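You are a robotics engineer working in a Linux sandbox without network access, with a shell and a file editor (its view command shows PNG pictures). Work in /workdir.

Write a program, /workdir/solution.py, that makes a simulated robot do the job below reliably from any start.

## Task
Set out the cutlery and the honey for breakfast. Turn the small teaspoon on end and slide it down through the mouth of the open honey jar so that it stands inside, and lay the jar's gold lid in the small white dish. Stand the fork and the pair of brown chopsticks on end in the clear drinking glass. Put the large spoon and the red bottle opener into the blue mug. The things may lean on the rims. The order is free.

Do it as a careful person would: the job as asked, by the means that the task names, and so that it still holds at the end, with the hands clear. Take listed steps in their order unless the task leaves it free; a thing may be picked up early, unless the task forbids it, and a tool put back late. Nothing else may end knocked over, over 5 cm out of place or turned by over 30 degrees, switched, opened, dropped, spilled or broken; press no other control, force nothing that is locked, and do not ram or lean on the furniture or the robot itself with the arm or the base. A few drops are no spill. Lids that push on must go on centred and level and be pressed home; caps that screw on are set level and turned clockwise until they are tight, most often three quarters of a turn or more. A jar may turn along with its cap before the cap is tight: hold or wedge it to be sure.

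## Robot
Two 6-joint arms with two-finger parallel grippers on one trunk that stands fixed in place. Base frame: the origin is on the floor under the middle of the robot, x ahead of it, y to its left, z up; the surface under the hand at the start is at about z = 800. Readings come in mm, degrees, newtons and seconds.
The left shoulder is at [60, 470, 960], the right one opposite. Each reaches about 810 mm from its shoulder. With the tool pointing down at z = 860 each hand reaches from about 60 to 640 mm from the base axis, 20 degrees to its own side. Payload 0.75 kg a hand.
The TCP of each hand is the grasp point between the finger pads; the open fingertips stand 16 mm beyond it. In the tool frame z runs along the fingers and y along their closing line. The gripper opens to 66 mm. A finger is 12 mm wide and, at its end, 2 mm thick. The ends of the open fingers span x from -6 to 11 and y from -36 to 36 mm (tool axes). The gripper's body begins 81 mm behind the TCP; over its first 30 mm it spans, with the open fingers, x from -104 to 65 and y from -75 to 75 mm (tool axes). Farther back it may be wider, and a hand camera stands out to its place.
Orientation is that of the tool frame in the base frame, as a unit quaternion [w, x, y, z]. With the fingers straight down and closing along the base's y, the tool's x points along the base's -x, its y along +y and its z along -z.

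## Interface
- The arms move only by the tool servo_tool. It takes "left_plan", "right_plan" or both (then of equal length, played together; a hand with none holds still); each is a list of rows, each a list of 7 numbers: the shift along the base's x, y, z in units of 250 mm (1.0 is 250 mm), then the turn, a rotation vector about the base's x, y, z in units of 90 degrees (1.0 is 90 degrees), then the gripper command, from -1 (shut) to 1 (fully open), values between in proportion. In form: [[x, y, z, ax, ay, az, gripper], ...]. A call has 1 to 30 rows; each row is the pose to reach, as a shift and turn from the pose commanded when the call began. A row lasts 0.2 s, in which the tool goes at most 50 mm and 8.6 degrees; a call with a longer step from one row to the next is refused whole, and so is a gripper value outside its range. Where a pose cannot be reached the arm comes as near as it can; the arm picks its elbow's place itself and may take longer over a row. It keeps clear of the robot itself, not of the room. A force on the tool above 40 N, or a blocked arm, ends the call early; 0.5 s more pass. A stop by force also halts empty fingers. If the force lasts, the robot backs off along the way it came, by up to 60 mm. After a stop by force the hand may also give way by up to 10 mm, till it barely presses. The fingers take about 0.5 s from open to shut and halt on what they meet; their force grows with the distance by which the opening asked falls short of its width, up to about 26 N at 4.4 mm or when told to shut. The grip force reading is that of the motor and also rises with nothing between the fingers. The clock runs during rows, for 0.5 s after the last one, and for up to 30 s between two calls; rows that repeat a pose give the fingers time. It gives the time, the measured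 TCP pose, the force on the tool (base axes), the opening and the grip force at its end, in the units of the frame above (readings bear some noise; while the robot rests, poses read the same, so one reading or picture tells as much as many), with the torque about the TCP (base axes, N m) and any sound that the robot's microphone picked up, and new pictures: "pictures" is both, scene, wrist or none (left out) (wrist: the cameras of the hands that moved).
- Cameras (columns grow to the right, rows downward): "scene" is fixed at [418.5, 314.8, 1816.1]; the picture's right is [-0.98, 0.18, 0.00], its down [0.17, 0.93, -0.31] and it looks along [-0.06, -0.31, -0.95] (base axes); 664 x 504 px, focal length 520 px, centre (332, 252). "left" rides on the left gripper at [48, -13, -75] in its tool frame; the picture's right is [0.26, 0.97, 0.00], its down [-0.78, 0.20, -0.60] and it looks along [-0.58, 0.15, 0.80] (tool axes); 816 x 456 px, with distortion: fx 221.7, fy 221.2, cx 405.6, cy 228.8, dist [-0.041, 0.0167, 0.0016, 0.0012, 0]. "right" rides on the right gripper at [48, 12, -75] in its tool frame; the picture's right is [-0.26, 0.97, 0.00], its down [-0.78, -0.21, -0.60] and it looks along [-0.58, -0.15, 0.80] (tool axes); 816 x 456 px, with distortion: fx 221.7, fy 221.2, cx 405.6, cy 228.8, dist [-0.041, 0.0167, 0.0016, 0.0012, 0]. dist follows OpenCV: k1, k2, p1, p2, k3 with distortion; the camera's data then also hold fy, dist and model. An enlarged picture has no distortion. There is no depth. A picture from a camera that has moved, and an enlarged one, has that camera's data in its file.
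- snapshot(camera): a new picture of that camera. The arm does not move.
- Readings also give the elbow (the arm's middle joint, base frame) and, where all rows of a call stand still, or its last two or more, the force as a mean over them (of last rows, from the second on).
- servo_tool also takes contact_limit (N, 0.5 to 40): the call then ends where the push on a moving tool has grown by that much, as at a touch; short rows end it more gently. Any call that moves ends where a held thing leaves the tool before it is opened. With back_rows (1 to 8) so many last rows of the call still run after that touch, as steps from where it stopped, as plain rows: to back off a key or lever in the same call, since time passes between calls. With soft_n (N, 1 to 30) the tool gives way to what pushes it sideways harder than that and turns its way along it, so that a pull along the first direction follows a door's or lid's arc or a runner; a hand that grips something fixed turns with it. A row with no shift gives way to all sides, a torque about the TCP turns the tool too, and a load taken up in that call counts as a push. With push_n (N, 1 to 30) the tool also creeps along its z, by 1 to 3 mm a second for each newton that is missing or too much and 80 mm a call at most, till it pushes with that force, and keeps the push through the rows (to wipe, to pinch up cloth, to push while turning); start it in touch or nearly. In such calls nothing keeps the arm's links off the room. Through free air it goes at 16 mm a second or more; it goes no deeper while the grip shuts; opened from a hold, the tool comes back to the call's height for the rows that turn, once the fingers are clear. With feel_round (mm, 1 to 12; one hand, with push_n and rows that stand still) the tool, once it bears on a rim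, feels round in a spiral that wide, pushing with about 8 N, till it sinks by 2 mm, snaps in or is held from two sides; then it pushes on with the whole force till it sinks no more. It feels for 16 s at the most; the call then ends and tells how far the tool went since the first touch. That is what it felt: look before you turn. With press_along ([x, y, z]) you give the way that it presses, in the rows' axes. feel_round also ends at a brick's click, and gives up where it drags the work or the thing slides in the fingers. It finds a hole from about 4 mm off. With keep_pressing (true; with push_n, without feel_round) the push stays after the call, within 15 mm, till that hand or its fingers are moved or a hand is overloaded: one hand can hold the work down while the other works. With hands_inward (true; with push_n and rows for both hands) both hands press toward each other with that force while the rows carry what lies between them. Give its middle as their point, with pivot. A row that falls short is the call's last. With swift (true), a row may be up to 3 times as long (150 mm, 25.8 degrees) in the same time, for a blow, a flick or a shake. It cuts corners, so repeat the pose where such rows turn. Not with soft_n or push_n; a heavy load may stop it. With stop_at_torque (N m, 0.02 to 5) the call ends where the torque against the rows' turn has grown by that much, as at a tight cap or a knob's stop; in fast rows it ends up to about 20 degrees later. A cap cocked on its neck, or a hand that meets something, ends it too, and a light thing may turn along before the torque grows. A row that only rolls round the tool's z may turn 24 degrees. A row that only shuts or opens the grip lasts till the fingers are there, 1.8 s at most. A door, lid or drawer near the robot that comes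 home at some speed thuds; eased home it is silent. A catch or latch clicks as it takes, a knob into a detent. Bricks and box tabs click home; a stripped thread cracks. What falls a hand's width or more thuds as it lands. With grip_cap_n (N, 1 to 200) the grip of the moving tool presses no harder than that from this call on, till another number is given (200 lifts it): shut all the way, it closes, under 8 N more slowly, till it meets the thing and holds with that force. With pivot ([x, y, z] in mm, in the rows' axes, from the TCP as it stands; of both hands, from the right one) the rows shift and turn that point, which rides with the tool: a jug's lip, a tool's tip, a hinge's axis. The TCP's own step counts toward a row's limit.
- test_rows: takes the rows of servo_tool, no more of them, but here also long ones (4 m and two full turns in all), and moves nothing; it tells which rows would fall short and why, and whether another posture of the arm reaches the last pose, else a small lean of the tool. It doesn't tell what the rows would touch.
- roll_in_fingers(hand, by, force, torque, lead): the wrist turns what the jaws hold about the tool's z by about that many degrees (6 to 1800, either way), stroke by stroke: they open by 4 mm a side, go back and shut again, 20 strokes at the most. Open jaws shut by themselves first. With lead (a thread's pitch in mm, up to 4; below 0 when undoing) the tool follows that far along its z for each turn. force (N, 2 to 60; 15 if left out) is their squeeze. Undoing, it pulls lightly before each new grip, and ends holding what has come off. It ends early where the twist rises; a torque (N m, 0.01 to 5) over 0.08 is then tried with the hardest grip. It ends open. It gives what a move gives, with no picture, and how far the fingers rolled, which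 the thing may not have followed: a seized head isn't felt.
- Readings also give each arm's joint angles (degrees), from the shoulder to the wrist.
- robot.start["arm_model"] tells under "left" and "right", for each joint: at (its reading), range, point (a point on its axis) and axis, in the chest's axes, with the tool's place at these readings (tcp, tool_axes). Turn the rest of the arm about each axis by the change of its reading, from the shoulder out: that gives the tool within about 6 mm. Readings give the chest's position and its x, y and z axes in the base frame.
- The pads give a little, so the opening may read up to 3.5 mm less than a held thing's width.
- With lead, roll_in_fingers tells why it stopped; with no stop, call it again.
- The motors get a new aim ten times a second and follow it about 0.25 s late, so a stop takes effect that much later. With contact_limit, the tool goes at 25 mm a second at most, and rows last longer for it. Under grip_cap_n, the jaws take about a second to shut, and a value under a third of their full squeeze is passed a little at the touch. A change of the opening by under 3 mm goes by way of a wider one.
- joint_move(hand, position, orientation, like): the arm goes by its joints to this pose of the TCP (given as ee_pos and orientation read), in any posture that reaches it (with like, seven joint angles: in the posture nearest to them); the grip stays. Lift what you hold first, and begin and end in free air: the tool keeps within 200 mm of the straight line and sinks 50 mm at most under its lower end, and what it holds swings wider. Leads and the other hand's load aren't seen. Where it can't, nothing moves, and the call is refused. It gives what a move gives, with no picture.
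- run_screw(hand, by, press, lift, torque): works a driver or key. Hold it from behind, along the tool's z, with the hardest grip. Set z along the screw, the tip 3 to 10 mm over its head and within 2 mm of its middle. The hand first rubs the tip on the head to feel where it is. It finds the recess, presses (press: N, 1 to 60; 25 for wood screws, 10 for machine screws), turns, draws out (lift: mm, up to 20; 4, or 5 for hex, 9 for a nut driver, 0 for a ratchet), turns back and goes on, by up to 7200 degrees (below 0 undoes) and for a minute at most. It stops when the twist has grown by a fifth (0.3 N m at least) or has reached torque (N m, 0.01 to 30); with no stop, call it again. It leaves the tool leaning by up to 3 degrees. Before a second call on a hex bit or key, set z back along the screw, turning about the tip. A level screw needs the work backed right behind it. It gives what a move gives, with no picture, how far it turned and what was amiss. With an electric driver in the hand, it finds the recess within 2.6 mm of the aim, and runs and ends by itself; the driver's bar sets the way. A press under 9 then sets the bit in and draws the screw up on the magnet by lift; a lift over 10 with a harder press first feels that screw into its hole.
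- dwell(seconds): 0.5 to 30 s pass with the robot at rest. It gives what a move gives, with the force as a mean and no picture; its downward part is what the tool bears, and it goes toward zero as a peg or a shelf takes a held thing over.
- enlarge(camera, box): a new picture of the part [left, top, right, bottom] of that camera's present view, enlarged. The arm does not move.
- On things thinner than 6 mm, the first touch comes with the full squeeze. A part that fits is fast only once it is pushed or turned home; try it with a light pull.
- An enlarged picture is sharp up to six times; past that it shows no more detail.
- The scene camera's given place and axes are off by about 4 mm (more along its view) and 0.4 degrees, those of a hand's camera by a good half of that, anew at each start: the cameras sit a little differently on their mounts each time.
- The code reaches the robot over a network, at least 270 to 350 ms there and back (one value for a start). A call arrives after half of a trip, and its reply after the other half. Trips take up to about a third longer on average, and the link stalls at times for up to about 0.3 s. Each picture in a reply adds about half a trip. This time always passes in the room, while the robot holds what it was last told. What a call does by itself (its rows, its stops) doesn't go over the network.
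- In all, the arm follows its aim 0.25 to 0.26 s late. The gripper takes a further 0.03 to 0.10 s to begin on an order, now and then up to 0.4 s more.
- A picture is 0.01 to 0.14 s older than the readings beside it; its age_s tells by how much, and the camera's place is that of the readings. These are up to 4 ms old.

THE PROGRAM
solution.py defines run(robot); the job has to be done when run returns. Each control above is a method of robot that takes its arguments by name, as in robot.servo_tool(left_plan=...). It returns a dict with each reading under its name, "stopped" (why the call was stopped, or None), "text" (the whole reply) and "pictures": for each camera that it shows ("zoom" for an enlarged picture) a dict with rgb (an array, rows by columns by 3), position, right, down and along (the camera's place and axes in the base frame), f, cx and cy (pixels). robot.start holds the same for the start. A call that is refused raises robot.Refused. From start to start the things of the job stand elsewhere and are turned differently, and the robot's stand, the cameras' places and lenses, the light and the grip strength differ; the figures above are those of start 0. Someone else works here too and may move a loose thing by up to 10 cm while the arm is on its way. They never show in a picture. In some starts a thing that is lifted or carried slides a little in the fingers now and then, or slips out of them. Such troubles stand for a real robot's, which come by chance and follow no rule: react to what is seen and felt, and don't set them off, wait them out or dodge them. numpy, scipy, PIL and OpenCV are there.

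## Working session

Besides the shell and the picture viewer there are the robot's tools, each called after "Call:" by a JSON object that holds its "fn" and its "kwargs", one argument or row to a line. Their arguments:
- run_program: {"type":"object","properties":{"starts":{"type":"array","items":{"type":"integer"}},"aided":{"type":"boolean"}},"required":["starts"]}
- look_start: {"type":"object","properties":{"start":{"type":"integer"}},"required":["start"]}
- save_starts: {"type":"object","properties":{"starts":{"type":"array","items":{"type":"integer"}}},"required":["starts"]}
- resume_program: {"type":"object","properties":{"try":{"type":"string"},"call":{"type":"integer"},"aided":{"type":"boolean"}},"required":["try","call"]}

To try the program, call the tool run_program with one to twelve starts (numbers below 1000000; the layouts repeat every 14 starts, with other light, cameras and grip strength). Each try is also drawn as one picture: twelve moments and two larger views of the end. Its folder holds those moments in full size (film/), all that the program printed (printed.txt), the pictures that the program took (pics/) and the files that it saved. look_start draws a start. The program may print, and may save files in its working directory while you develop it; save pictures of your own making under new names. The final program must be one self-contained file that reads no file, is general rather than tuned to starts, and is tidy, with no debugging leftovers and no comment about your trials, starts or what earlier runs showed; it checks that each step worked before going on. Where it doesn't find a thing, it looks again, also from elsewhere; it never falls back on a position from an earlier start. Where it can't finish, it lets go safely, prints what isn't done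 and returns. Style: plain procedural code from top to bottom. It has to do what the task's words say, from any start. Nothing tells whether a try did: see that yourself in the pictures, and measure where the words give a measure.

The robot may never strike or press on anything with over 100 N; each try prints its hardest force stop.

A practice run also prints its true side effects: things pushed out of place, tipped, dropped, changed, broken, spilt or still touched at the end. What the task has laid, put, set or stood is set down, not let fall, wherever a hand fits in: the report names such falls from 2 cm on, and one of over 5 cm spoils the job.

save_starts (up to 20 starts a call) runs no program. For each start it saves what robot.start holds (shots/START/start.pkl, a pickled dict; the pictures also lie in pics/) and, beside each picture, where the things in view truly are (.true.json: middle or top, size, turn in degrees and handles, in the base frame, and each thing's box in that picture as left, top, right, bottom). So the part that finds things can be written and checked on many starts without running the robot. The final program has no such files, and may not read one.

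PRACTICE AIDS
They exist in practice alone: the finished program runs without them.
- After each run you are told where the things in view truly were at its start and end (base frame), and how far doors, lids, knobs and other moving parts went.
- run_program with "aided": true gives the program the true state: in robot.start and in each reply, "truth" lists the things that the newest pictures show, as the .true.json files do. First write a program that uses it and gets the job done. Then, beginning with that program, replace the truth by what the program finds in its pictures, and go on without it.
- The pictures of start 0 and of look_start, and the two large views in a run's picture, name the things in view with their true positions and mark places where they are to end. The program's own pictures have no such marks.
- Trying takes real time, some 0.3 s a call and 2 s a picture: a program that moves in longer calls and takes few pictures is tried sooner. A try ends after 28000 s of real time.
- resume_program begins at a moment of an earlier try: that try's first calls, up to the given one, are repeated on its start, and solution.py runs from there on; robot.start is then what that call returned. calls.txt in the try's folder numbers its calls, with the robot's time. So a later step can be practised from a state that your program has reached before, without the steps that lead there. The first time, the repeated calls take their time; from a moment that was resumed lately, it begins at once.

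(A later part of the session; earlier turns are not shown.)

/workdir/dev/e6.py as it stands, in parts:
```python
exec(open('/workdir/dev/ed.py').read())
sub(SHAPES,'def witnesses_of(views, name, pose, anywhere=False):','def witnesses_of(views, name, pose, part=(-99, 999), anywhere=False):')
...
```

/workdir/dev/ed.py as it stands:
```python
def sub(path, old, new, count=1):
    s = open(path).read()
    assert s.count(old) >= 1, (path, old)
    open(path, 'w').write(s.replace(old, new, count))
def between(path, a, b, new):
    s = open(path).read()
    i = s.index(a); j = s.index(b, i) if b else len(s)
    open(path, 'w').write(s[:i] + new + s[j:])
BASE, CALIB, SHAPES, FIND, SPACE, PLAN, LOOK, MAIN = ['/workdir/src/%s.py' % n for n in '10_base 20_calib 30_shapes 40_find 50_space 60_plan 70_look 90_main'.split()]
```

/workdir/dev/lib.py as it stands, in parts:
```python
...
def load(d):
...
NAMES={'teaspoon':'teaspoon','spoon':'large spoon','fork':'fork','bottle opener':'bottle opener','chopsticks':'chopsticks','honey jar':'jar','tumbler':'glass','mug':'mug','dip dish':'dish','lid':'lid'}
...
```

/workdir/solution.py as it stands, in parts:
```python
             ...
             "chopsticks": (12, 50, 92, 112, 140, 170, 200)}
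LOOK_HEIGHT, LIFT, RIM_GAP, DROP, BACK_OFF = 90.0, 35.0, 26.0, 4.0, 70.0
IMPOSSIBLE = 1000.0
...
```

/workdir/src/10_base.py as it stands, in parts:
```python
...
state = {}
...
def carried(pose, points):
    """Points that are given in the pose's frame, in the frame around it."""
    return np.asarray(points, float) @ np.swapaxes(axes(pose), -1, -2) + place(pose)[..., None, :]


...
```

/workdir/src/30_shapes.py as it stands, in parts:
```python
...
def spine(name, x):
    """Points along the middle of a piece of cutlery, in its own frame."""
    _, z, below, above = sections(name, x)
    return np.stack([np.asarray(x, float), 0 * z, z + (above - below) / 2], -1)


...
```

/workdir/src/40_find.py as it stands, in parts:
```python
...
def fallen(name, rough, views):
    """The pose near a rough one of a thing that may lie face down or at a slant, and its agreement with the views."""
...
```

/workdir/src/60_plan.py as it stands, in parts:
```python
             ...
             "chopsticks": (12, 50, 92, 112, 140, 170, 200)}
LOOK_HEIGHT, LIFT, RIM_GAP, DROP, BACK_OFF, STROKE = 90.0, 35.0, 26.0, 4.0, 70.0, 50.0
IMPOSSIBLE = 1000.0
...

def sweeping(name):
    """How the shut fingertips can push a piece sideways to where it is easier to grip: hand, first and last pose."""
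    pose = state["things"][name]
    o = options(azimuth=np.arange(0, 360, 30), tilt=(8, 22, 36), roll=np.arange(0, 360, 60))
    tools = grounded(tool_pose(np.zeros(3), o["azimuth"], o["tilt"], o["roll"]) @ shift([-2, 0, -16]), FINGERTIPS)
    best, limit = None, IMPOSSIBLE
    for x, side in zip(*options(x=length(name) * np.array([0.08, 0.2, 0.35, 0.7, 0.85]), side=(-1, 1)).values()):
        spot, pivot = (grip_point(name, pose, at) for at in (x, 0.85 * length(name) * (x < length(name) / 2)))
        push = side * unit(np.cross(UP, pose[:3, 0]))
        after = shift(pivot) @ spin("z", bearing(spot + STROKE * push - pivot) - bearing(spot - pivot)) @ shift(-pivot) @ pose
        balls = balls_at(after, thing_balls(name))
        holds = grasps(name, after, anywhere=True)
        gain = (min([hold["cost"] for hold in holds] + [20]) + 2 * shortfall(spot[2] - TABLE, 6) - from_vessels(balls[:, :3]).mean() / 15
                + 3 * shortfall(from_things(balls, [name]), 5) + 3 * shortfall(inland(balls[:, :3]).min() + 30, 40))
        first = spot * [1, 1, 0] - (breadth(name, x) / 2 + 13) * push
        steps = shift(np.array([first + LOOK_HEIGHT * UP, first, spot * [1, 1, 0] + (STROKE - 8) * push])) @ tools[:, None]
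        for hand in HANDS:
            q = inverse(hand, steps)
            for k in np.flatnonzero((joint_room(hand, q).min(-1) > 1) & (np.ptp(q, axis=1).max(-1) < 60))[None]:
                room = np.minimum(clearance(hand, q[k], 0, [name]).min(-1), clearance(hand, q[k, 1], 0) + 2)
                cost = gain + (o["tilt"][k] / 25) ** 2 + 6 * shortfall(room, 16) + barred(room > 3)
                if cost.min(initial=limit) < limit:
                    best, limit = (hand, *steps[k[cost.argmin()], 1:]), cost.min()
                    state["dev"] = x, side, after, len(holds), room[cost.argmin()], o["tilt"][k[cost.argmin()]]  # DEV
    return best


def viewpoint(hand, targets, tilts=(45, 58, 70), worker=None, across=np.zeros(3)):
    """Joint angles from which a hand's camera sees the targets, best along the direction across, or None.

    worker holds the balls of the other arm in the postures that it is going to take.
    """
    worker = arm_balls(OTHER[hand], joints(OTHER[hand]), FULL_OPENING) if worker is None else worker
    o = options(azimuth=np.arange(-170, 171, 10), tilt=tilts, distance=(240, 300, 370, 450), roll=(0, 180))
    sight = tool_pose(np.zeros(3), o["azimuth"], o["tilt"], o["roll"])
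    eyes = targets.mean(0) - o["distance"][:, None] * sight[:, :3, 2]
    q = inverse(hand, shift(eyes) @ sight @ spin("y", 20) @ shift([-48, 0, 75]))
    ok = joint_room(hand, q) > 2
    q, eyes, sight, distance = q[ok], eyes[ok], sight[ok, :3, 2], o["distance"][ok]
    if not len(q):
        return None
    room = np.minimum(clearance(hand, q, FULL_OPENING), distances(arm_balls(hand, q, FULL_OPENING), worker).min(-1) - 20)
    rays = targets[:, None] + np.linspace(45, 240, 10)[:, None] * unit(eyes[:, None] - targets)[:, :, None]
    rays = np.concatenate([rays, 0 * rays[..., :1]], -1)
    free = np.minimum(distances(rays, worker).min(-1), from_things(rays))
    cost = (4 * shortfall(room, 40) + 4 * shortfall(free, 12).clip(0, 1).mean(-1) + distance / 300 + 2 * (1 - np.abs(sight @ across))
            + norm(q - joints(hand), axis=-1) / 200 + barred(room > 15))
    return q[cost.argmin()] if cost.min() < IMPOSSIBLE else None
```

```bash
cd /workdir && cat src/50_space.py && cat dev/build.py dev/m.sh dev/n.sh dev/ed.py dev/lib.py; ls dev tries 2>/dev/null | head -120; ls
```

```text
# ---------------------------------------------------------------- free space

JOINT_RANGE = np.array([[-120, -98, 28, -169, 24, -169], [120, 64, 165, 169, 116, 169]], float)
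WALLS = {"jar": (23, 35, 96), "glass": (34, 39.5, 92), "mug": (35, 39.5, 95), "dish": (39, 42.5, 30), "lid": (-99, 30, 14)}
CLUTTER_HEIGHT = 50.0
PINCH = np.array([2.0, 0.0, 12.0])
FINGERTIPS = np.array([(x, y, 16.0) for x in (-4, 8) for y in (-1, 1)])

# Balls (x, y, z, radius) in the tool's frame. A finger's y counts from its pad.
FINGER = np.array([(2, 2, 12, 5), (2, 4, 1, 8), (-5, 8, -15, 10), (6, 8, -15, 10), (-11, 11, -32, 13), (10, 11, -32, 13),
                   (-17, 13, -50, 15), (14, 13, -50, 15), (-11, 13, -68, 16), (10, 13, -68, 16)], float)
PALM = np.array([(0, y, -88, 17) for y in range(-64, 65, 16)]
                + [(-12, 0, -115, 35), (-12, 0, -150, 35), (-92, -8, -116, 27), (-92, 8, -116, 27), (-62, 0, -118, 27),
                   (53, -14, -84, 18), (53, 14, -84, 18), (35, 0, -100, 20), (0, 0, -168, 46), (0, 0, -200, 48)], float)


def balls_at(pose, balls):
    centres = carried(pose, balls[:, :3])
    return np.concatenate([centres, np.broadcast_to(balls[:, 3:], centres.shape[:-1] + (1,))], -1)


def thing_balls(name):
    """Balls that fill a piece of cutlery, the lid or the mug's handle, in the thing's frame."""
    if name == "lid":
        return np.array([np.r_[22 * heading(a)[:2], 7, 7.5] for a in range(0, 360, 30)])
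    if name == "mug":
        return np.array([(x, 0, z, 12) for x in (50, 66) for z in (28, 44, 60, 76)], float)
    x = np.linspace(4, length(name) - 4, 16)
    width, _, below, above = sections(name, x)
    radius = np.maximum(np.minimum(width, 6), np.maximum(width / 2.5, (below + above) / 2))
    rows = [np.c_[spine(name, x) + side * (width - radius)[:, None] * [0, 1, 0], radius][width > radius + 1] for side in (1, -1)]
    return np.vstack([np.c_[spine(name, x), radius]] + rows)


def arm_balls(hand, q, gap):
    """Balls that fill the fingers, the rest of the hand and the forearm, in that order."""
    elbow, wrist, tool = links(hand, q)
    finger = FINGER + [0, gap / 2, 0, 0]
    forearm = np.stack([wrist + t * (elbow - wrist) for t in (0.2, 0.4, 0.6, 0.8, 1)], -2)
    return np.concatenate([balls_at(tool, np.vstack([finger, finger * [1, -1, 1, 1], PALM])),
                           np.concatenate([forearm, 0 * forearm[..., :1] + 42], -1)], -2)


def distances(balls, obstacles):
    """Each ball's distance from the nearest of the obstacles, which are balls too; far ones come out as 99."""
    room = np.full(balls.shape[:-1], 99.0)
    reach = balls[..., 3:] + obstacles[:, 3].max() + 40
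    near = np.all((balls[..., :3] > obstacles[:, :3].min(0) - reach) & (balls[..., :3] < obstacles[:, :3].max(0) + reach), -1)
    if near.any():
        room[near] = (cdist(balls[near][:, :3], obstacles[:, :3]) - obstacles[:, 3]).min(1) - balls[near][:, 3]
    return room


def from_things(balls, without=()):
    """The least distance between these balls and the things on the counter."""
    room = np.full(balls.shape[:-1], 99.0)
    low = balls[..., 2] - balls[..., 3] < TABLE + 280
    part, least = balls[low], room[low]
    for name, pose in state["things"].items():
        if name in without:
            continue
        if name in WALLS:
            inner, outer, height = WALLS[name]
            radius = np.hypot(*(part[:, :2] - place(pose)[:2]).T)
            out, up = np.maximum(inner - radius, radius - outer), part[:, 2] - place(pose)[2] - height
            wall = np.hypot(np.maximum(out, 0), np.maximum(up, 0)) + np.minimum(np.maximum(out, up), 0)
            least = np.minimum(least, wall - part[:, 3])
        if name in CUTLERY or name == "mug":
            least = np.minimum(least, distances(part, balls_at(pose, thing_balls(name))))
    room[low] = least
    return room.min(-1)


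def inland(points):
    """How far points lie within the stretch of the counter on which the things were first seen."""
    low, high = state["stretch"]
    return np.minimum(points[..., :2] - low, high - points[..., :2]).min(-1)


def from_vessels(points):
    """How far points are, seen from above, from the middle of the nearest vessel."""
    vessels = np.array([place(state["things"][name])[:2] for name in FLOOR if name in state["things"]])
    return norm(points[..., None, :2] - vessels, axis=-1).min(-1)


def clearance(hand, q, gap, without=()):
    """Room round the arm at each row of joint angles; the fingers' distance from the counter is not counted."""
    balls = arm_balls(hand, q, gap)
    x, y, z, r = np.moveaxis(balls, -1, 0)
    row = min([place(state["things"][name])[0] for name in FLOOR if name in state["things"]], default=0)
    floor = np.where(x + r > row, TABLE + CLUTTER_HEIGHT, TABLE + 10)
    room = np.minimum(np.minimum(770 - x, 620 - np.abs(y)), np.where(np.arange(len(r.T)) < 2 * len(FINGER), 999, z - floor)) - r
    other = OTHER[hand]
    stands = np.array([np.r_[SHOULDER[h] - drop * UP, 85] for h in HANDS for drop in (20, 110)])
    arm = arm_balls(other, joints(other), FULL_OPENING) + [0, 0, 0, 12]
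    robot = np.minimum(distances(balls, arm).min(-1), distances(balls[..., :-5, :], stands).min(-1))
    return np.minimum(np.minimum(room.min(-1), robot), from_things(balls, without))


def joint_room(hand, q):
    """Degrees to the nearest end of the range that the program uses."""
    q = q - state["errors"][hand]
    return np.minimum(q - JOINT_RANGE[0], JOINT_RANGE[1] - q).min(-1)


def shortfall(value, wanted):
    """Zero where the value is at least what is wanted, one where it is zero, and growing as a square."""
    return np.maximum(1 - value / wanted, 0) ** 2


def route(hand, goal, gap, held=None):
    """A short, smooth and free path of joint angles to the goal, or None. held is (name, pose in the hand)."""
    start = joints(hand)
    without = held[:1] if held else ()
    other = arm_balls(OTHER[hand], joints(OTHER[hand]), FULL_OPENING)

    def paths(bends, count):
        t = np.linspace(0, 1, count)[:, None]
        return start + t * (goal - start) + np.sin(np.pi * t * [1, 2, 3]) @ bends.reshape(-1, 3, 6)

    def room_along(q):
        tool = forward(hand, q)
        room = np.minimum(clearance(hand, q, gap, without), place(tool)[..., 2] - TABLE - 18)
        if not held:
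            return room, place(tool)
        balls = balls_at(tool @ held[1], thing_balls(held[0]))
        free = np.minimum((balls[..., 2] - balls[..., 3] - TABLE).min(-1), distances(balls, other).min(-1))
        return np.minimum(room, np.minimum(free, from_things(balls, without))), balls[..., :3].mean(-2)

    def score(bends, _):
        q = paths(bends, 22)
        room, track = room_along(q)
        steps = np.diff(track, axis=1)
        cost = (np.sum(np.diff(q, axis=1) ** 2, (1, 2)) / 1000 + np.sum(steps ** 2, (1, 2)) / (1000 if held else 8000)
                + np.sum(shortfall(room, 35) + 10 * shortfall(room, 14) + 3 * shortfall(joint_room(hand, q), 3), 1))
        if held:
            # A load keeps low and over the free part of the counter for as long as it can.
            height, margin = track[..., 2] - TABLE, np.minimum(inland(track), inland(place(forward(hand, q))))
            cost += np.mean(height / 20 + 25 * shortfall(from_vessels(track), 160) + 60 * shortfall(margin, np.minimum(height, 130)), 1)
        return -cost

    for size in (0, 1, 2):
        spread = size * np.outer([1, 0.5, 0.3], [8, 10, 12, 15, 15, 15]).ravel()
        bends = search(score, spread, range(6 + 4 * size), 200 * size, 80 * size)[0] if size else spread
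        q = paths(bends, 120)[0]
        room = room_along(q)[0]
        wanted = min(room[0] - 2, room[-1] - 2, 8 if size else 35)
        if room.min() >= wanted and joint_room(hand, q).min() >= min(joint_room(hand, start), 0) - 2 and (size or not held):
            return q
    return None


def line(hand, a, b):
    """Joint angles along the straight way from pose a to pose b."""
    t = np.linspace(0, 1, 12)[:, None]
    return inverse(hand, shift(place(a) + t * (place(b) - place(a))) @ turn(t * turn_between(a, b)) @ shift(-place(a)) @ a)


# ---------------------------------------------------------------- moving

def droop(hand, q):
    """By how much each joint rests off its command through weight, and by how much more or less through friction."""
    def energy(q):
        elbow, wrist, tool = links(hand, q)
        return 9.81e-3 * (0.9 * carried(tool, [[-20, 0, -110]])[..., 0, 2] + 0.48 * wrist[..., 2] + 0.89 * elbow[..., 2])

    torque = (energy(q[..., None, :]) - energy(q[..., None, :] + 0.01 * np.eye(6))) / np.radians(0.01)
    return ([0, 0.29, 0.35, 0, 0, 0] + torque * [0, 0.135, 0, 0.7, 0.22, 0],
            0.85 * ([0.2, 0.54, 0.5, 0.18, 0.4, 0.3] + np.abs(torque) * [0, 0.075, 0, 0, 0, 0]))


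def at_rest(hand):
    """The command under which an arm stays where it is and presses on nothing."""
    q = joints(hand)
    return q - state["errors"][hand] - droop(hand, q)[0]


def command(robot, hand, commands, pace, rest):
    """Send a hand along a path of commanded joint angles, in rows of even length; False if the move was stopped."""
    arm, tools = state["arms"][hand], forward(hand, commands)
    rows_needed = np.r_[0, np.cumsum(np.maximum(norm(np.diff(place(tools), axis=0), axis=1) / 30,
                                                norm(turn_between(tools[:-1], tools[1:]), axis=1) / 6))] / pace
    marks = np.linspace(0, rows_needed[-1], int(rows_needed[-1]) + 2)[1:]
    stops = np.array([np.interp(marks, rows_needed, column) for column in commands.T]).T
    stops = np.vstack([stops] + [stops[-1]] * rest)
    for part in np.array_split(stops, -(-len(stops) // 30)):
        base, tools = forward(hand, arm["aim"]), forward(hand, part)
        rows = np.c_[(place(tools) - place(base)) / 250, turn_between(base, tools) / 90,
                     np.full(len(part), 2 * arm["gap"] / FULL_OPENING - 1)]
        state["reply"] = robot.servo_tool(**{hand + "_plan": rows.tolist()})
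        arm["aim"] = part[-1]
        if state["reply"]["stopped"]:
            arm.update(aim=at_rest(hand), slack=np.zeros(6))
            return False
    return True


def follow(robot, hand, path, gap=None, pace=1.0, rest=2):
    """Take the hand along a path of true joint angles, with the fingers at gap; False if the move was stopped."""
    arm = state["arms"][hand]
    q = np.vstack([joints(hand), path])
    q = np.array([np.interp(np.linspace(0, len(q) - 1, 600), np.arange(len(q)), column) for column in q.T]).T
    sag, friction = droop(hand, q)
    slack = [arm["slack"]]
    for step in np.diff(q, axis=0):
        slack.append(np.clip(slack[-1] + step / 0.06, -1, 1))
    ahead = q + friction * slack - sag
    arm.update(gap=arm["gap"] if gap is None else gap, slack=slack[-1])
    return command(robot, hand, arm["aim"] + ahead - ahead[0], pace, rest)


def ease(robot, hand):
    """Stop pressing on what the hand has met."""
    state["arms"][hand]["slack"] = np.zeros(6)
    command(robot, hand, np.array([state["arms"][hand]["aim"], at_rest(hand)]), 1.0, 1)


def reach(robot, hand, tool, gap=None, pace=0.6, within=3.0):
    """Go straight to a pose of the tool and correct till it is reached; False if the move was stopped."""
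    for attempt in range(4):
        now = hand_pose(hand)
        if attempt and norm(place(tool) - place(now)) < within and norm(turn_between(now, tool)) < within * 0.6:
            break
        if not follow(robot, hand, line(hand, now, tool)[1:], gap, pace):
            return False
    return True


def travel(robot, hand, goal, gap=None, held=None):
    """Go to these joint angles round all that is in the way; False if there is no way or the move was stopped."""
    path = route(hand, goal, max(opening(hand), gap or 0), held)
    return path is not None and follow(robot, hand, path[1:], gap, 0.8 if held else 1.2)


def set_fingers(robot, hand, gap):
    """Open or shut the fingers; a stop halts them, so they are then told once more."""
    return any(follow(robot, hand, joints(hand), gap, rest=4) for _ in range(2))


def parking(hand):
    return tool_pose([270, -SIDE[hand] * 480, 1060], SIDE[hand] * 30, 10)


def park(robot, hand):
    """Take an empty hand out of the scene camera's way."""
    goal = inverse(hand, parking(hand))
    return np.abs(goal - joints(hand)).max() < 4 or travel(robot, hand, goal)


def park_both(robot):
    for hand in sorted(HANDS, key=lambda hand: place(hand_pose(hand))[2]):
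        park(robot, hand)
"""build.py final | dev [main-file] : put solution.py together from src/"""
import sys, glob
mode = sys.argv[1]
parts = sorted(glob.glob('/workdir/src/*.py'))
if len(sys.argv) > 2:
    parts = [p for p in parts if not p.endswith('90_main.py')] + [sys.argv[2]]
text = '\n\n\n'.join(open(p).read().strip('\n') for p in parts) + '\n'
if mode == 'final':
    text = ''.join(l for l in text.splitlines(True) if not l.rstrip().endswith('# DEV'))
else:
    import os
    text += open('/workdir/dev/wrap.py').read() + 'SABOTAGE, SALT = %s, %s\n' % (os.environ.get('SAB', 0), os.environ.get('SALT', 0))
open('/workdir/solution.py', 'w').write(text)
#!/bin/bash
# m.sh RUN: the notes of a run, very short
grep -v '\]     ' /workdir/runs/$1/notes.txt | grep -v 'aligned\| look \| vessel 0\| way \| survey$\|in hand\| foot \|calibrated\| fallen \| first$\|lifted 0.[2-9]' | sed "s/ t=[0-9]* w=[0-9]*//; s/np.float64//g; s/array//g; s/[{}'(),:]//g; s/\(\.[0-9][0-9]\)[0-9]*/\1/g; s/  */ /g; s/PRACTICE //; s/ cost/ c/g; s/ tilt/ t/; s/ roll/ r/; s/ bank/ b/; s/ hand / /; s/ end / e/; s/ shut \([0-9.]* [0-9.]*\).*/ shut \1/" | cut -c1-110 | awk '{k=$0; sub(/^\[[0-9]*\]/,"",k); if(k!=p) print; p=k}'
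#!/bin/bash
# n.sh RUN [pattern]: the notes of a run, short
grep -v '\]     ' /workdir/runs/$1/notes.txt | grep -v "${2:-aligned\| look \| vessel 0\| way \| survey$}" | sed 's/ w=[0-9]*//; s/np.float64//g; s/array//g' | cut -c1-140
def sub(path, old, new, count=1):
    s = open(path).read()
    assert s.count(old) >= 1, (path, old)
    open(path, 'w').write(s.replace(old, new, count))
def between(path, a, b, new):
    s = open(path).read()
    i = s.index(a); j = s.index(b, i) if b else len(s)
    open(path, 'w').write(s[:i] + new + s[j:])
BASE, CALIB, SHAPES, FIND, SPACE, PLAN, LOOK, MAIN = ['/workdir/src/%s.py' % n for n in '10_base 20_calib 30_shapes 40_find 50_space 60_plan 70_look 90_main'.split()]
import sys,pickle,time,glob
for f in sorted(glob.glob('/workdir/src/*.py')): exec(compile(open(f).read(),f,'exec'))
np.set_printoptions(precision=1,suppress=True,linewidth=200)
def note(*a,**k): print(*a)
def versus(*a): return ''
def last_truth(): return []
def keep(*a): pass
def load(d):
    f=open(f'/workdir/runs/{d}/log.pkl','rb'); out=[]; ims={}
    def un(o):
        if isinstance(o,dict): return {k:un(v) for k,v in o.items()}
        if isinstance(o,(list,tuple)): return type(o)(un(v) for v in o)
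        return ims[int(o[7:])] if isinstance(o,str) and o.startswith('@image ') else o
    while True:
        try: e=pickle.load(f)
        except Exception: return out
        if isinstance(e,list): return e
        if e[0]=='image': ims[e[1]]=e[2]
        else: out.append(un(e))
def kept(L,tag): return [e[2] for e in L if e[0]=='keep' and e[1]==tag]
def save(name,im): cv2.imwrite(f'/workdir/pics/{name}.png',np.clip(im,0,255).astype(np.uint8)[...,::-1] if im.ndim==3 else np.clip(im,0,255).astype(np.uint8))
def sheet(ims,cols):
    h=max(i.shape[0] for i in ims); w=max(i.shape[1] for i in ims)
    out=np.zeros((h*((len(ims)+cols-1)//cols),w*cols,3),np.float32)
    for k,i in enumerate(ims):
        if i.ndim==2: i=i[...,None]
        out[k//cols*h:k//cols*h+i.shape[0],k%cols*w:k%cols*w+i.shape[1]]=i
    return out
def bright(im,g=0.7): return np.ascontiguousarray(255*(np.clip(im,0,255)/255.)**g,dtype=np.float32)
def views_in(L):
    """all pictures of a log as (call index, view); sets state['reply'] along the way"""
    out=[]; n=0; state['reply']=L[0][2]
    for e in L[1:]:
        if e[0]=='keep': continue
        n+=1
        if isinstance(e[2],str): continue
        if e[0] in('snapshot','enlarge'):
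            cam=e[1]['camera']; out.append((n,view_of(list(e[2]['pictures'].values())[0],cam)))
        elif 'left_ee_pos' in e[2]: state['reply']=e[2]
    return out
def zero(): state['errors']={k:np.zeros(6) for k in EXPECTED_ERRORS}
NAMES={'teaspoon':'teaspoon','spoon':'large spoon','fork':'fork','bottle opener':'bottle opener','chopsticks':'chopsticks','honey jar':'jar','tumbler':'glass','mug':'mug','dip dish':'dish','lid':'lid'}
def true_poses(truth):
    out={}
    for t in truth:
        n=NAMES.get(t['name'])
        if n in CUTLERY and 'centre' in t: out[n]=shift(np.r_[t['centre'][:2],TABLE])@spin('z',t['yaw'])@shift([-length(n)/2,0,0])
        elif n and 'top' in t: out[n]=shift(np.r_[t['top'][:2],TABLE])@spin('z',t['yaw'])
        elif n=='mug' and 'centre' in t: out[n]=shift(np.r_[t['centre'][:2],TABLE])@spin('z',t['yaw'])@shift([-18.5,0,0])
        elif n and n!='mug' and 'centre' in t: out[n]=shift(np.r_[t['centre'][:2],TABLE])
    return out
def draw(view,items,crop=True,size=None,g=0.7,diff=False,margin=25):
    im=bright(view['rgb'],g) if not diff else np.ascontiguousarray(np.clip(128+1.5*(view['rgb'].astype(np.float32)-view['before']),0,255))
    U=[]
    for name,pose,col in items:
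        st=outline(name,place(inv(pose)@camera_pose(view))); U.append((project(view,carried(pose,st.mean(1))),col))
    A=np.vstack([u for u,c in U]); lo=np.zeros(2,int); h,w=im.shape[:2]
    if crop:
        lo=np.clip(A.min(0)-margin,0,[w-8,h-8]).astype(int); hi=np.clip(A.max(0)+margin,lo+8,[w,h]).astype(int); im=im[lo[1]:hi[1],lo[0]:hi[0]]
    k=1 if size is None else min(size[0]/im.shape[1],size[1]/im.shape[0])
    im=cv2.resize(im,None,fx=k,fy=k,interpolation=cv2.INTER_LINEAR if k>1 else cv2.INTER_AREA)
    for u,col in U:
        for p in (u-lo+0.5)*k-0.5: cv2.circle(im,(int(round(p[0])),int(round(p[1]))),1,col,-1)
    return im
def label(im,t): cv2.putText(im,t,(3,13),0,0.45,(255,255,0),1); return im
def moves(L):
    """when things' true places changed"""
    last={}; n=0; out=[]
    for e in L:
        if e[0]=='keep' or isinstance(e[2],str): continue
        n+=1; r=e[2]
        if 'left_ee_pos' in r: R=r
        for t in r.get('truth') or []:
            if t['name'] in NAMES and 'centre' in t:
                c=np.array(t['centre']); k=t['name']
                if k in last and norm(c-last[k][0])>8 and abs(c[2]-last[k][0][2])<4:
                    out.append((k,'call',last[k][2],n-1,'by',c-last[k][0],t['yaw']-last[k][1],'hand dist',[round(norm(np.array(R[h+'_ee_pos'])-last[k][0])) for h in HANDS],'before',last[k][3]))
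                last[k]=(c,t['yaw'],n-1,[round(norm(np.array(R[h+'_ee_pos'])-c)) for h in HANDS])
    return out
def slides(L,step=2.5):
    """true centre of held things in the tool's frame, where it changed"""
    errs=kept(L,'errors')[-1]; n=0; last={}; out=[]
    for e in L[1:]:
        if e[0]=='keep': continue
        n+=1
        if isinstance(e[2],str): continue
        r=e[2]
        if 'left_ee_pos' in r: state['reply']=R=r
        state['errors']=errs
        for h in HANDS:
            if not (1<R[h+'_opening']<60 and R[h+'_finger_force']>20): last.pop(h,0); continue
            for t in r.get('truth') or []:
                if NAMES.get(t['name']) in GOALS and 'centre' in t and t['foot_top_z'][0]>803:
                    c=carried(inv(hand_pose(h)),[t['centre']])[0]
                    if norm(c)<75 and abs(c[1])<16:
                        if h not in last or last[h][0]!=t['name'] or norm(c-last[h][1])>step: out.append((n,t['name'],c,t['tilt'],R[h+'_opening'],h not in last)); last[h]=(t['name'],c)
    return out
def parked(L):
    state['reply']=dict([e[2] for e in L if e[0]=='servo_tool'][0])
    for h in HANDS:
        P=parking(h); x,y,z,w=Rotation.from_matrix(axes(P)).as_quat(); state['reply'][h+'_ee_pos']=place(P); state['reply'][h+'_orientation']=[w,x,y,z]
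def brief(h): return h and {k:(round(float(v),1) if not isinstance(v,str) else v) for k,v in h.items() if k not in('tool','lifted','in hand')}
dev:
__pycache__
build.py
data
e1.py
e2.py
e3.py
e4.py
e5.py
e6.py
ed.py
edge43.pk
err4.pkl
exp1.py
exp2.py
exp3.py
kin.py
lib.py
loc1.pkl
loc3.pkl
loc6.pkl
m.sh
mk1.py
n.sh
plans.pk
t1.py
t10.py
t11.py
t12.py
t13.py
t14.py
t15.py
t16.py
t17.py
t18.py
t19.py
t2.py
t20.py
t21.py
t22.py
t23.py
t24.py
t25.py
t26.py
t27.py
t28.py
t29.py
t3.py
t30.py
t31.py
t32.py
t4.py
t40.py
t41.py
t42.py
t43.py
t44.py
t45.py
t46.py
t47.py
t48.py
t49.py
t5.py
t50.py
t51.py
t52.py
t53.py
t54.py
t55.py
t56.py
t57.py
t58.py
t59.py
t6.py
t60.py
t61.py
t62.py
t63.py
t64.py
t65.py
t66.py
t67.py
t68.py
t69.py
t7.py
t70.py
t71.py
t8.py
t9.py
tiles.pkl
vis.py
wrap.py
__pycache__
dev
old
pics
runs
shots
solution.py
src
start0
```

```bash
cd /workdir && cat dev/wrap.py; cat dev/t67.py; ls runs | tail -40; df -h /workdir | tail -1; free -m
```

```text
import pickle as _pickle, time as _time, traceback as _tb, weakref as _weak, resource as _res
np.set_printoptions(precision=1, suppress=True, linewidth=200)
_T0 = _time.time()
_SPENT, _TRUTH, _SEEN, _N = {}, {}, {}, [0, 0]
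_run = run
_NOTES = open('notes.txt', 'w')
_FILE = open('log.pkl', 'wb')
def note(*a, level=0):
    print('[%d t=%.0f w=%.0f]' % (_N[0], state.get('reply', {}).get('t', 0), _time.time() - _T0), ' ' * 4 * level, *[x for x in a if not isinstance(x, str) or x], flush=True, file=_NOTES)
NAMES={'teaspoon':'teaspoon','spoon':'large spoon','fork':'fork','bottle opener':'bottle opener','chopsticks':'chopsticks','honey jar':'jar','tumbler':'glass','mug':'mug','dip dish':'dish','lid':'lid'}
def last_truth():
    return list(_TRUTH.values())
def versus(name, pose, above=0):
    for t in last_truth():
        if NAMES.get(t['name']) == name and 'centre' in t:
            c = {'lid': [0, 0, 7], 'dish': [0, 0, 15], 'jar': [0, 0, 48], 'glass': [0, 0, 46], 'mug': [18.5, 0, 47]}.get(name) or [length(name) / 2, 0, {'teaspoon': 7, 'large spoon': 9, 'fork': 11, 'bottle opener': 11.5, 'chopsticks': 4.3}[name]]
            d = carried(pose, [c])[0] - t['centre']
            return '%s%s' % (name[:4] if above else 'err', d) if norm(d) > above else ''
    return ''
def _pack(o):
    if isinstance(o, dict): return {k: _pack(v) for k, v in o.items() if k not in ('field', 'fields')}
    if isinstance(o, (list, tuple)): return type(o)(_pack(v) for v in o)
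    if isinstance(o, np.ndarray) and o.size > 100000 and o.dtype == np.uint8:
        ref, k = _SEEN.get(id(o), (lambda: None, 0))
        if ref() is not o:
            k = _N[1] = _N[1] + 1; _SEEN[id(o)] = _weak.ref(o), k
            _pickle.dump(('image', k, o), _FILE)
        return '@image %d' % k
    return o
def _log(*e):
    e = _pack(e); _pickle.dump(e, _FILE); _FILE.flush()
    if e[0] != 'keep' and not isinstance(e[2], str):
        for t in e[2].get('truth') or []:
            if t['name'] in NAMES: _TRUTH[t['name'], 'top' in t] = t
def keep(tag, obj):
    _log('keep', tag, obj)
class _Rec:
    def __init__(s, r):
        s._r = r; s.start = r.start; s.Refused = r.Refused
        _log('start', {}, r.start)
    def __getattr__(s, n):
        f = getattr(s._r, n)
        def g(**k):
            t0 = _time.time(); _N[0] += 1
            try:
                r = f(**k)
            except s.Refused as e:
                _log(n, k, str(e)); note('REFUSED', n, e); raise
            key = n[:5]; _SPENT[key] = _SPENT.get(key, np.zeros(2)) + [1, _time.time() - t0]
            _log(n, k, r)
            if r.get('stopped'): note('stopped', n, r['stopped'][:110])
            return r
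        return g
def run(robot):
    try:
        _run(_Rec(robot))
    except Exception:
        print(_tb.format_exc()); note(_tb.format_exc())
    note('spent', *['%s %d/%ds' % (k, *v) for k, v in _SPENT.items()], 'cpu %.0f' % _time.process_time(), 'MB %d' % (_res.getrusage(0).ru_maxrss / 1000))
import sys as _sys
_travel, _DROPS, _RNG = travel, {}, []
def travel(robot, hand, goal, gap=None, held=None):
    if not _RNG: _RNG.append(np.random.default_rng(int(robot.start['pictures']['scene']['rgb'].sum()) + SALT))
    rng = _RNG[0]
    if held and _sys._getframe(1).f_code.co_name == 'put_in' and _DROPS.get(held[0], 0) < 2 and rng.random() < SABOTAGE / (1 + _DROPS.get(held[0], 0)):
        path = route(hand, goal, max(opening(hand), gap or 0), held)
        if path is None: return False
        _DROPS[held[0]] = _DROPS.get(held[0], 0) + 1
        k = int(rng.integers(20, 114))
        if follow(robot, hand, path[1:k], None, 0.8, rest=0):
            note('PRACTICE DROP', held[0], k, carried(hand_pose(hand) @ held[1], [middle(held[0])])[0])
            follow(robot, hand, path[k:k + 2], min(66, opening(hand) + 9), rest=3)
            set_fingers(robot, hand, 0)
        return False
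    return _travel(robot, hand, goal, gap, held)
import pickle,sys,re,numpy as np
NAMES={'teaspoon':'teaspoon','large spoon':'spoon','fork':'fork','bottle opener':'bottle opener','chopsticks':'chopsticks','lid':'lid'}
for d in sys.argv[1:]:
    try: f=open(f'/workdir/runs/{d}/log.pkl','rb'); notes=open(f'/workdir/runs/{d}/notes.txt').read().splitlines()
    except Exception: continue
    C=[]
    while True:
        try: e=pickle.load(f)
        except Exception: break
        if isinstance(e,list): break
        if e[0] in('image','keep'): continue
        r=e[2] if isinstance(e[2],dict) else {}
        C.append(({k:v for k,v in r.items() if k not in('pictures','text')},e[0],e[1]))
    name=None; ev=[]
    for k,l in enumerate(notes):
        if not re.match(r'\[\d+ t=',l): continue
        n=int(l[1:].split()[0]); m=re.search(r"\]  (lid|teaspoon|bottle opener|large spoon|fork|chopsticks) (no plan )?(\{.*\})",l)
        if m: name=m[1]; hold=eval(m[3],{'np':np})
        if ']  shut ' in l and name:
            h=hold['hand']; T=lambda i:([t for t in C[i][0].get('truth') or [] if t['name']==NAMES[name] and 'centre' in t] or [None])[0]
            if n+1>=len(C) or not T(n) or not T(n+1): continue
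            sw=T(n+1)['tilt']-T(n)['tilt']; out=None
            for i in range(n+1,min(n+28,len(C))):
                r=C[i][0]
                if h+'_opening' not in r or h+'_plan' not in C[i][2]: continue
                if C[i][2][h+'_plan'][-1][6]>-0.99: break
                if r[h+'_opening']<0.7 or 'left the tool' in (r.get('stopped') or ''): out=(i-n,round(r['t']-C[n][0]['t']),round(r[h+'_ee_pos'][2]-800),round(np.linalg.norm(np.subtract(r[h+'_ee_pos'],C[n][0][h+'_ee_pos'])[:2])),T(i) and round(np.linalg.norm(np.subtract(T(i)['centre'],T(n)['centre'])[:2])),T(i) and T(i)['tilt']); break
            ev.append('%s%s%s'%(name[:3],'' if abs(sw)<6 else ' SW%d'%sw,'' if not out else ' OUT(call+%d %ds z%d far%d fell%s t%s)'%out)+(' [x%d t%d r%d b%d o%.1f]'%(hold['x'],hold['tilt'],hold['roll'],hold['bank'],C[n][0][h+'_opening']) if out or abs(sw)>=6 else ''))
    print(d[2:].replace('_start','/'),'; '.join(ev))
008_start2
008_start3
009_start14
009_start15
009_start17
009_start24
010_start16
010_start18
010_start19
010_start20
010_start21
010_start22
010_start23
010_start31
011_start0
011_start12
011_start5
011_start9
012_start0
013_start25
013_start26
013_start27
013_start28
013_start29
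013_start30
013_start32
013_start33
014_start34
014_start35
014_start36
014_start37
014_start38
014_start39
014_start40
014_start41
014_start42
014_start43
014_start44
014_start45
/dev/vda        252G   11G   71G  13% /
               total        used        free      shared  buff/cache   available
Mem:            3987         352        3341          13         520        3635
Swap:              0           0           0
```

```bash
cd /workdir && dev/n.sh 014_start43 | head -70
```

```text
[38 t=78]  calibrated [217, 190, 184, 87, 92, 165, 142, 150, 125, 82, 84, 81] [ 0.7  0.2  0.  -2.1 -0.1 -5. ] [ 0.1  0.1 -0.3 -0.2  0.7 -0.2
[39 t=80]  first
[39 t=80]  lid {'tilt': 0, 'roll': 0, 'bank': 0, 'end': 0, 'x': 0, 'hand': 'left'} cost 0.2
[51 t=130]  shut 58.4 59.0 [ 0.6 -0.1 -0.2]
[53 t=132]  lifted 0.52 58.4
[58 t=145]  in hand 0.53 0.56 58.3 [-1.6  0.2  0.2] [ 0.5 -0.3  0. ] err[-0.6  1.3 -1.3]
[63 t=161]  in hand 0.40 0.45 58.3 [ 1.5  1.1 -0.3] [ 0.1  0.6 -0. ] err[-0.8  2.  -0.6]
[63 t=161]  foot [-0.3  1.7 31.4]
[69 t=172]  in vessel lid 0.37 err[-1.4  1.5 -4.9]
[75 t=191]  strays []
[78 t=191]  teaspoon {'end': 1, 'x': 18, 'tilt': 6, 'roll': 180, 'bank': 0, 'hand': 'right'} cost 2.7
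[91 t=252]  shut 8.2 9.4 [-0.6  1.4 -0.5]
[93 t=254]  lifted 0.38 7.8
[94 t=254]  stopped servo_tool stopped in row 15 (right hand): the held thing left the tool; the commanded pose is now the measured one
[106 t=314]  fallen teaspoon [0.15, 0.21]
[106 t=314]  examined teaspoon 0.21 3 [  8.8  -1.2 -56.6] err[-2.5  1.5  7.4]
[113 t=345]  fallen teaspoon [0.16, 0.22]
[113 t=345]  examined teaspoon 0.22 3 [  8.8   0.2 -56.6] err[-2.2  1.4  7.5]
[128 t=386]  fallen teaspoon [0.16, 0.23]
[128 t=386]  examined teaspoon 0.23 3 [  8.7   0.  -56.6] err[-2.1  1.4  7.3]
[135 t=413]  fallen teaspoon [0.16, 0.22]
[135 t=413]  examined teaspoon 0.22 2 [  8.9  -0.6 -56.6] err[-2.1  1.4  7.5]
[142 t=439]  in vessel teaspoon 0.01 err[319.8  30.6  78.5]
[159 t=520]  fallen teaspoon [0.22, 0.22]
[159 t=520]  examined teaspoon 0.22 7 [  4.6  26.5 -50.6] err[470.6 304.3   7.5]
[176 t=596]  fallen teaspoon [0.19, 0.18]
[176 t=596]  examined teaspoon 0.19 11 [-5.5  1.2 57. ] err[  75.1 -197.8   12.7]
[195 t=696]  fallen teaspoon [0.16, 0.23]
[195 t=696]  examined teaspoon 0.23 2 [  8.9   0.2 -56.6] err[-2.1  1.5  7.5]
[202 t=725]  fallen teaspoon [0.17, 0.22]
[202 t=725]  examined teaspoon 0.22 3 [  8.9  -0.3 -56.6] err[-2.1  1.4  7.6]
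[202 t=725]  survey missing teaspoon
[212 t=762]  fallen teaspoon [0.16, 0.22]
[212 t=762]  examined teaspoon 0.22 2 [  8.8  -0.3 -56.6] err[-2.   1.3  7.3]
[227 t=804]  fallen teaspoon [0.16, 0.22]
[227 t=804]  examined teaspoon 0.22 3 [  8.9   0.1 -56.6] err[-2.2  1.5  7.6]
[234 t=830]  in vessel teaspoon 0.01 err[321.7  28.2  80.9]
[251 t=912]  fallen teaspoon [0.22, 0.21]
[251 t=912]  examined teaspoon 0.22 4 [ -1.9 -31.2  48. ] err[459.8 317.6   8.4]
[277 t=1052]  fallen teaspoon [0.16, 0.23]
[277 t=1052]  examined teaspoon 0.23 3 [  8.8   0.1 -56.6] err[-2.   1.4  7.4]
[277 t=1052]  survey missing teaspoon
[287 t=1087]  fallen teaspoon [0.16, 0.22]
[287 t=1087]  examined teaspoon 0.22 3 [  8.7  -0.7 -56.6] err[-2.2  1.4  7.3]
[302 t=1130]  fallen teaspoon [0.16, 0.23]
[302 t=1130]  examined teaspoon 0.23 3 [  8.6   0.1 -56.6] err[-2.2  1.4  7.2]
[309 t=1156]  in vessel teaspoon 0.01 err[321.3  28.9  81.5]
[324 t=1226]  fallen teaspoon [0.19, 0.22]
[324 t=1226]  examined teaspoon 0.22 9 [  4.3  22.4 -52.6] err[469.6 317.9   8.3]
[334 t=1272]  fallen teaspoon [0.2, 0.22]
[334 t=1272]  examined teaspoon 0.22 8 [  3.9  24.9 -51.4] err[470.9 304.3   7.7]
[360 t=1410]  fallen teaspoon [0.16, 0.23]
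[360 t=1410]  examined teaspoon 0.23 3 [  8.9  -0.2 -56.6] err[-2.2  1.4  7.5]
[360 t=1410]  survey missing teaspoon
[370 t=1445]  fallen teaspoon [0.16, 0.22]
[370 t=1445]  examined teaspoon 0.22 3 [  7.9  -3.5 -56.7] err[-2.7  1.3  6.2]
[385 t=1488]  fallen teaspoon [0.16, 0.22]
[385 t=1488]  examined teaspoon 0.22 3 [  9.1  -0.2 -56.6] err[-2.1  1.5  8.1]
[392 t=1514]  in vessel teaspoon 0.02 err[321.   29.   77.2]
[407 t=1586]  fallen teaspoon [0.21, 0.24]
[407 t=1586]  examined teaspoon 0.24 6 [  7.4  38.3 -42. ] err[465.5 281.   11.3]
[407 t=1586]  survey teas[465.5 281.   11.3]
[407 t=1586]  teaspoon no plan None False
[417 t=1623]  fallen teaspoon [0.17, 0.23]
[417 t=1623]  examined teaspoon 0.23 3 [  7.8  -5.3 -56.5] err[-2.8  1.3  6.2]
[432 t=1665]  fallen teaspoon [0.16, 0.22]
[432 t=1665]  examined teaspoon 0.22 3 [  8.7  -0.  -56.6] err[-2.2  1.5  7.3]
[439 t=1691]  in vessel teaspoon 0.01 err[320.  30.  79.]
[456 t=1772]  fallen teaspoon [0.21, 0.22]
[456 t=1772]  examined teaspoon 0.22 4 [ 10.7  27.2 -49.3] err[464.  303.1  11.9]
```

```bash
cd /workdir && OMP_NUM_THREADS=1 python3 dev/t67.py $(ls runs | grep '^00[789]\|^01[034]') 2>&1 | cut -c1-260
```

```text
8/2 
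8/3 
9/14 
9/15 
9/24 
0/16 lid; tea; bot SW16 OUT(call+1 3s z57 far2 fell2 t18) [x30 t14 r0 b0 o21.8]; bot; lar SW14 [x114 t-3 r0 b0 o2.9]; lar; for; cho
0/18 lid; tea; bot; lar; for; cho
0/19 lid; tea; bot SW14 OUT(call+3 8s z157 far83 fell51 t0) [x30 t14 r0 b0 o21.5]; bot; lar; for; cho
0/20 lid; tea; bot; lar; for; cho
0/21 lid; tea; bot; lar; for; cho
0/22 lid; tea; bot; lar; for; cho
0/23 lid; tea OUT(call+3 10s z232 far117 fell211 t162) [x18 t-3 r180 b0 o7.8]; tea; bot; lar; for; cho OUT(call+3 8s z128 far76 fell36 t0) [x112 t14 r180 b0 o10.9]; cho
0/31 lid; tea; tea; bot; lar; for; cho
3/25 lid; tea; bot; lar; for; cho
3/26 lid; tea; bot; lar; for; cho
3/27 lid; tea SW13 [x27 t14 r0 b0 o7.4]; tea; bot; lar; for; cho
3/28 lid; tea; tea; bot; lar OUT(call+1 2s z54 far3 fell4 t0) [x54 t14 r0 b0 o9.5]; lar; for; cho
3/29 lid; tea; bot; lar; for; cho
3/30 lid; tea; bot; lar SW24 [x112 t6 r0 b0 o3.7]; lar; for; cho; cho
3/32 lid; tea; bot; lar OUT(call+3 10s z106 far15 fell28 t0) [x112 t14 r180 b0 o5.3]; lar; for; cho
3/33 lid; tea; bot OUT(call+3 9s z134 far62 fell23 t0) [x30 t14 r0 b0 o21.4]; bot; lar; for OUT(call+1 3s z58 far2 fell3 t0) [x84 t14 r0 b0 o7.1]; for; cho
4/34 
4/35 
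4/36 lid; tea; bot; lar; for; cho
4/37 
4/38 
4/39 
4/40 
4/41 
4/42 
4/43 lid; tea SW16 OUT(call+3 14s z140 far65 fell48 t13) [x18 t6 r180 b0 o8.2]; bot; lar; for; cho; tea
4/44 lid; tea; bot; lar; for; cho
4/45 
```

```bash
cd /workdir && cat dev/t70.py | head -40; cat dev/t61.py | head -40; cat dev/t63.py | head -50
```

```text
__name__='x'
exec(open('/workdir/dev/t48.py').read())
rng=np.random.default_rng(1); name=sys.argv[1]; res=[]; tot=0
for k in range(14):
    T=layout(k)
    if any(n not in T for n in FLOOR): continue
    spots=np.vstack([around(n,p,0) for n,p in T.items()])[:,:2]; state['stretch']=spots.min(0),spots.max(0)
    state['things']={n:T[n] for n in FLOOR}; state['done']=[]; c=0
    while c<6:
        fd=name in TWO_FACED and rng.random()<0.3
        p=shift(place(T[GOALS[name]])*[1,1,0]+np.r_[rng.normal(size=2)*55-[35,0],0])@spin('z',rng.uniform(0,360))@lying(name,fd)
        if from_things(balls_at(p,thing_balls(name)),[name])<0: continue
        c+=1; tot+=1; state['things'][name]=p
        if grasps(name,p,True): continue
        row=[]
        for i in range(3):
            t=time.process_time(); s=sweeping(name)
            if not s: row.append('none'); break
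            x,side,after,n,room,tilt=state['dev']; row.append('x%d n%d room%d t%d'%(x,n,room,tilt)); state['things'][name]=after
            if n: break
        print(k,carried(p,[middle(name)])[0,:2].round(),'%.1fs'%(time.process_time()-t),*row,sep=' | ',flush=True)
print(tot)
exec(open('/workdir/dev/lib.py').read())
def note(*a,**k): pass
S={}; VAR=eval(sys.argv[1])
for d in sys.argv[2:]:
    L=load(d); state['errors']=kept(L,'errors')[-1]; prev=None; K=kept(L,'in hand'); del L
    for name,views,tool,old,pose,things,truth in K:
        if name in('lid',): continue
        state['things']=things; hand=views[0]['camera']; hand_pose=lambda h: tool; opening=lambda h: 0
        if prev is None or min(np.abs(p-old).max() for p in prev)>1e-3: ih={v:old for v in VAR}
        prev=inv(tool)@pose,old
        t=[t for t in truth if NAMES.get(t['name'])==name and 'centre' in t][0]; m=[t for t in truth if NAMES.get(t['name'])==GOALS[name] and ('top' in t or name in('fork','chopsticks','teaspoon'))][0]
        c=np.array(t['centre']); up=(tool@old)[2,0]>0
        if name=='chopsticks': dn=(heading(t['yaw'])*np.cos(np.radians(t['tilt']))*(-1 if up else 1))
        else: h=np.array(t['handles'][0]); dn=unit(h-c)*(1 if (h[2]<c[2]) else -1)
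        foot=(c+dn*length(name)/2)[:2]-(m.get('top') or m['centre'])[:2]
        row=[]
        for v in VAR:
            SHORT,ROLL=v
            x=np.linspace(0,length(name),200); x=x[norm(carried(ih[v],spine(name,x))-PINCH,axis=1).argmin()]
            new=seen_in_hand(name,{'hand':hand,'in hand':ih[v],'x':x},views)
            if new is not None: ih[v]=new
            p=tool@ih[v]
            row.append(np.r_[carried(p,[spine(name,0. if up else length(name))])[0,:2]-place(things[GOALS[name]])[:2]-foot,carried(p,[middle(name)])[0,2]-c[2],new is None])
        S.setdefault(name,[]).append((d,np.array(row)))
        for v in views: v.pop('field',0)
pickle.dump(S,open('/tmp/ih_%s.pk'%sys.argv[2],'wb'))
import pickle,glob,numpy as np
np.set_printoptions(precision=1,suppress=True,linewidth=200)
S={}
for f in glob.glob('/tmp/ih_*.pk'):
    for k,v in pickle.load(open(f,'rb')).items(): S.setdefault(k,[]).extend(v)
for n,s in S.items():
    A=np.array([r for d,r in s]); e=np.linalg.norm(A[...,:2],axis=-1)
    print(n,len(A),'median',np.median(e,0),'mean',e.mean(0),'max',e.max(0),'z>7',(abs(A[...,2])>7).sum(0),'none',A[...,3].sum(0))
    for (d,r),x in zip(s,e):
        if x.max()>(8 if n=='teaspoon' else 16) and np.ptp(x)>5 or r[:,3].any(): print('    ',d,x,r[:,2],r[:,3])
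```

```bash
cd /workdir && cp -r src old/src_sweep && cat > /tmp/e.py <<'EOF'
exec(open('/workdir/dev/ed.py').read())
between(PLAN, 'def sweeping(name):', 'def viewpoint(', '')
sub(PLAN, 'LOOK_HEIGHT, LIFT, RIM_GAP, DROP, BACK_OFF, STROKE = 90.0, 35.0, 26.0, 4.0, 70.0, 50.0', 'LOOK_HEIGHT, LIFT, RIM_GAP, DROP, BACK_OFF = 90.0, 35.0, 26.0, 4.0, 70.0')
EOF
python3 /tmp/e.py && cat > dev/t72.py <<'EOF'
exec(open('/workdir/dev/lib.py').read())
errors,K=pickle.load(open('/workdir/dev/edge43.pk','rb'))
state['errors']=errors
L=None
print(len(K))
for name,rough,views,things,pose,truth in K[:6]:
    state['things']=things
    state['stretch']=np.array([220,-400.]),np.array([680,420.])
    t=[t for t in truth if NAMES.get(t['name'])==name and 'centre' in t][0]
    p,a=fallen(name,rough,views)
    print('%.2f'%a,carried(p,[[70,0,7]])[0],t['centre'],t['tilt'],p[2,:3]*57.3, carried(p,spine(name,np.array([0,27,57,70,118.]))))
pickle.dump((p,things),open('/tmp/p43.pk','wb'))
EOF
OMP_NUM_THREADS=1 python3 dev/t72.py
```

```text
2
fallen teaspoon [0.32, 0.23]
0.32 [ 240.6 -138.3  799. ] [241.0, -139.0, 799.0] 13 [12.2 10.7 55. ] [[ 174.1 -128.   778.9]
 [ 199.6 -132.1  787.5]
 [ 227.6 -136.8  798. ]
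 [ 239.7 -138.9  802.6]
 [ 287.5 -144.5  807.5]]
fallen teaspoon [0.34, 0.25]
0.34 [ 240.4 -138.2  798.5] [241.0, -139.0, 799.0] 13 [12.2 10.7 55. ] [[ 174.  -127.8  778.4]
 [ 199.4 -131.9  787. ]
 [ 227.4 -136.7  797.5]
 [ 239.5 -138.8  802.1]
 [ 287.3 -144.4  806.9]]
```

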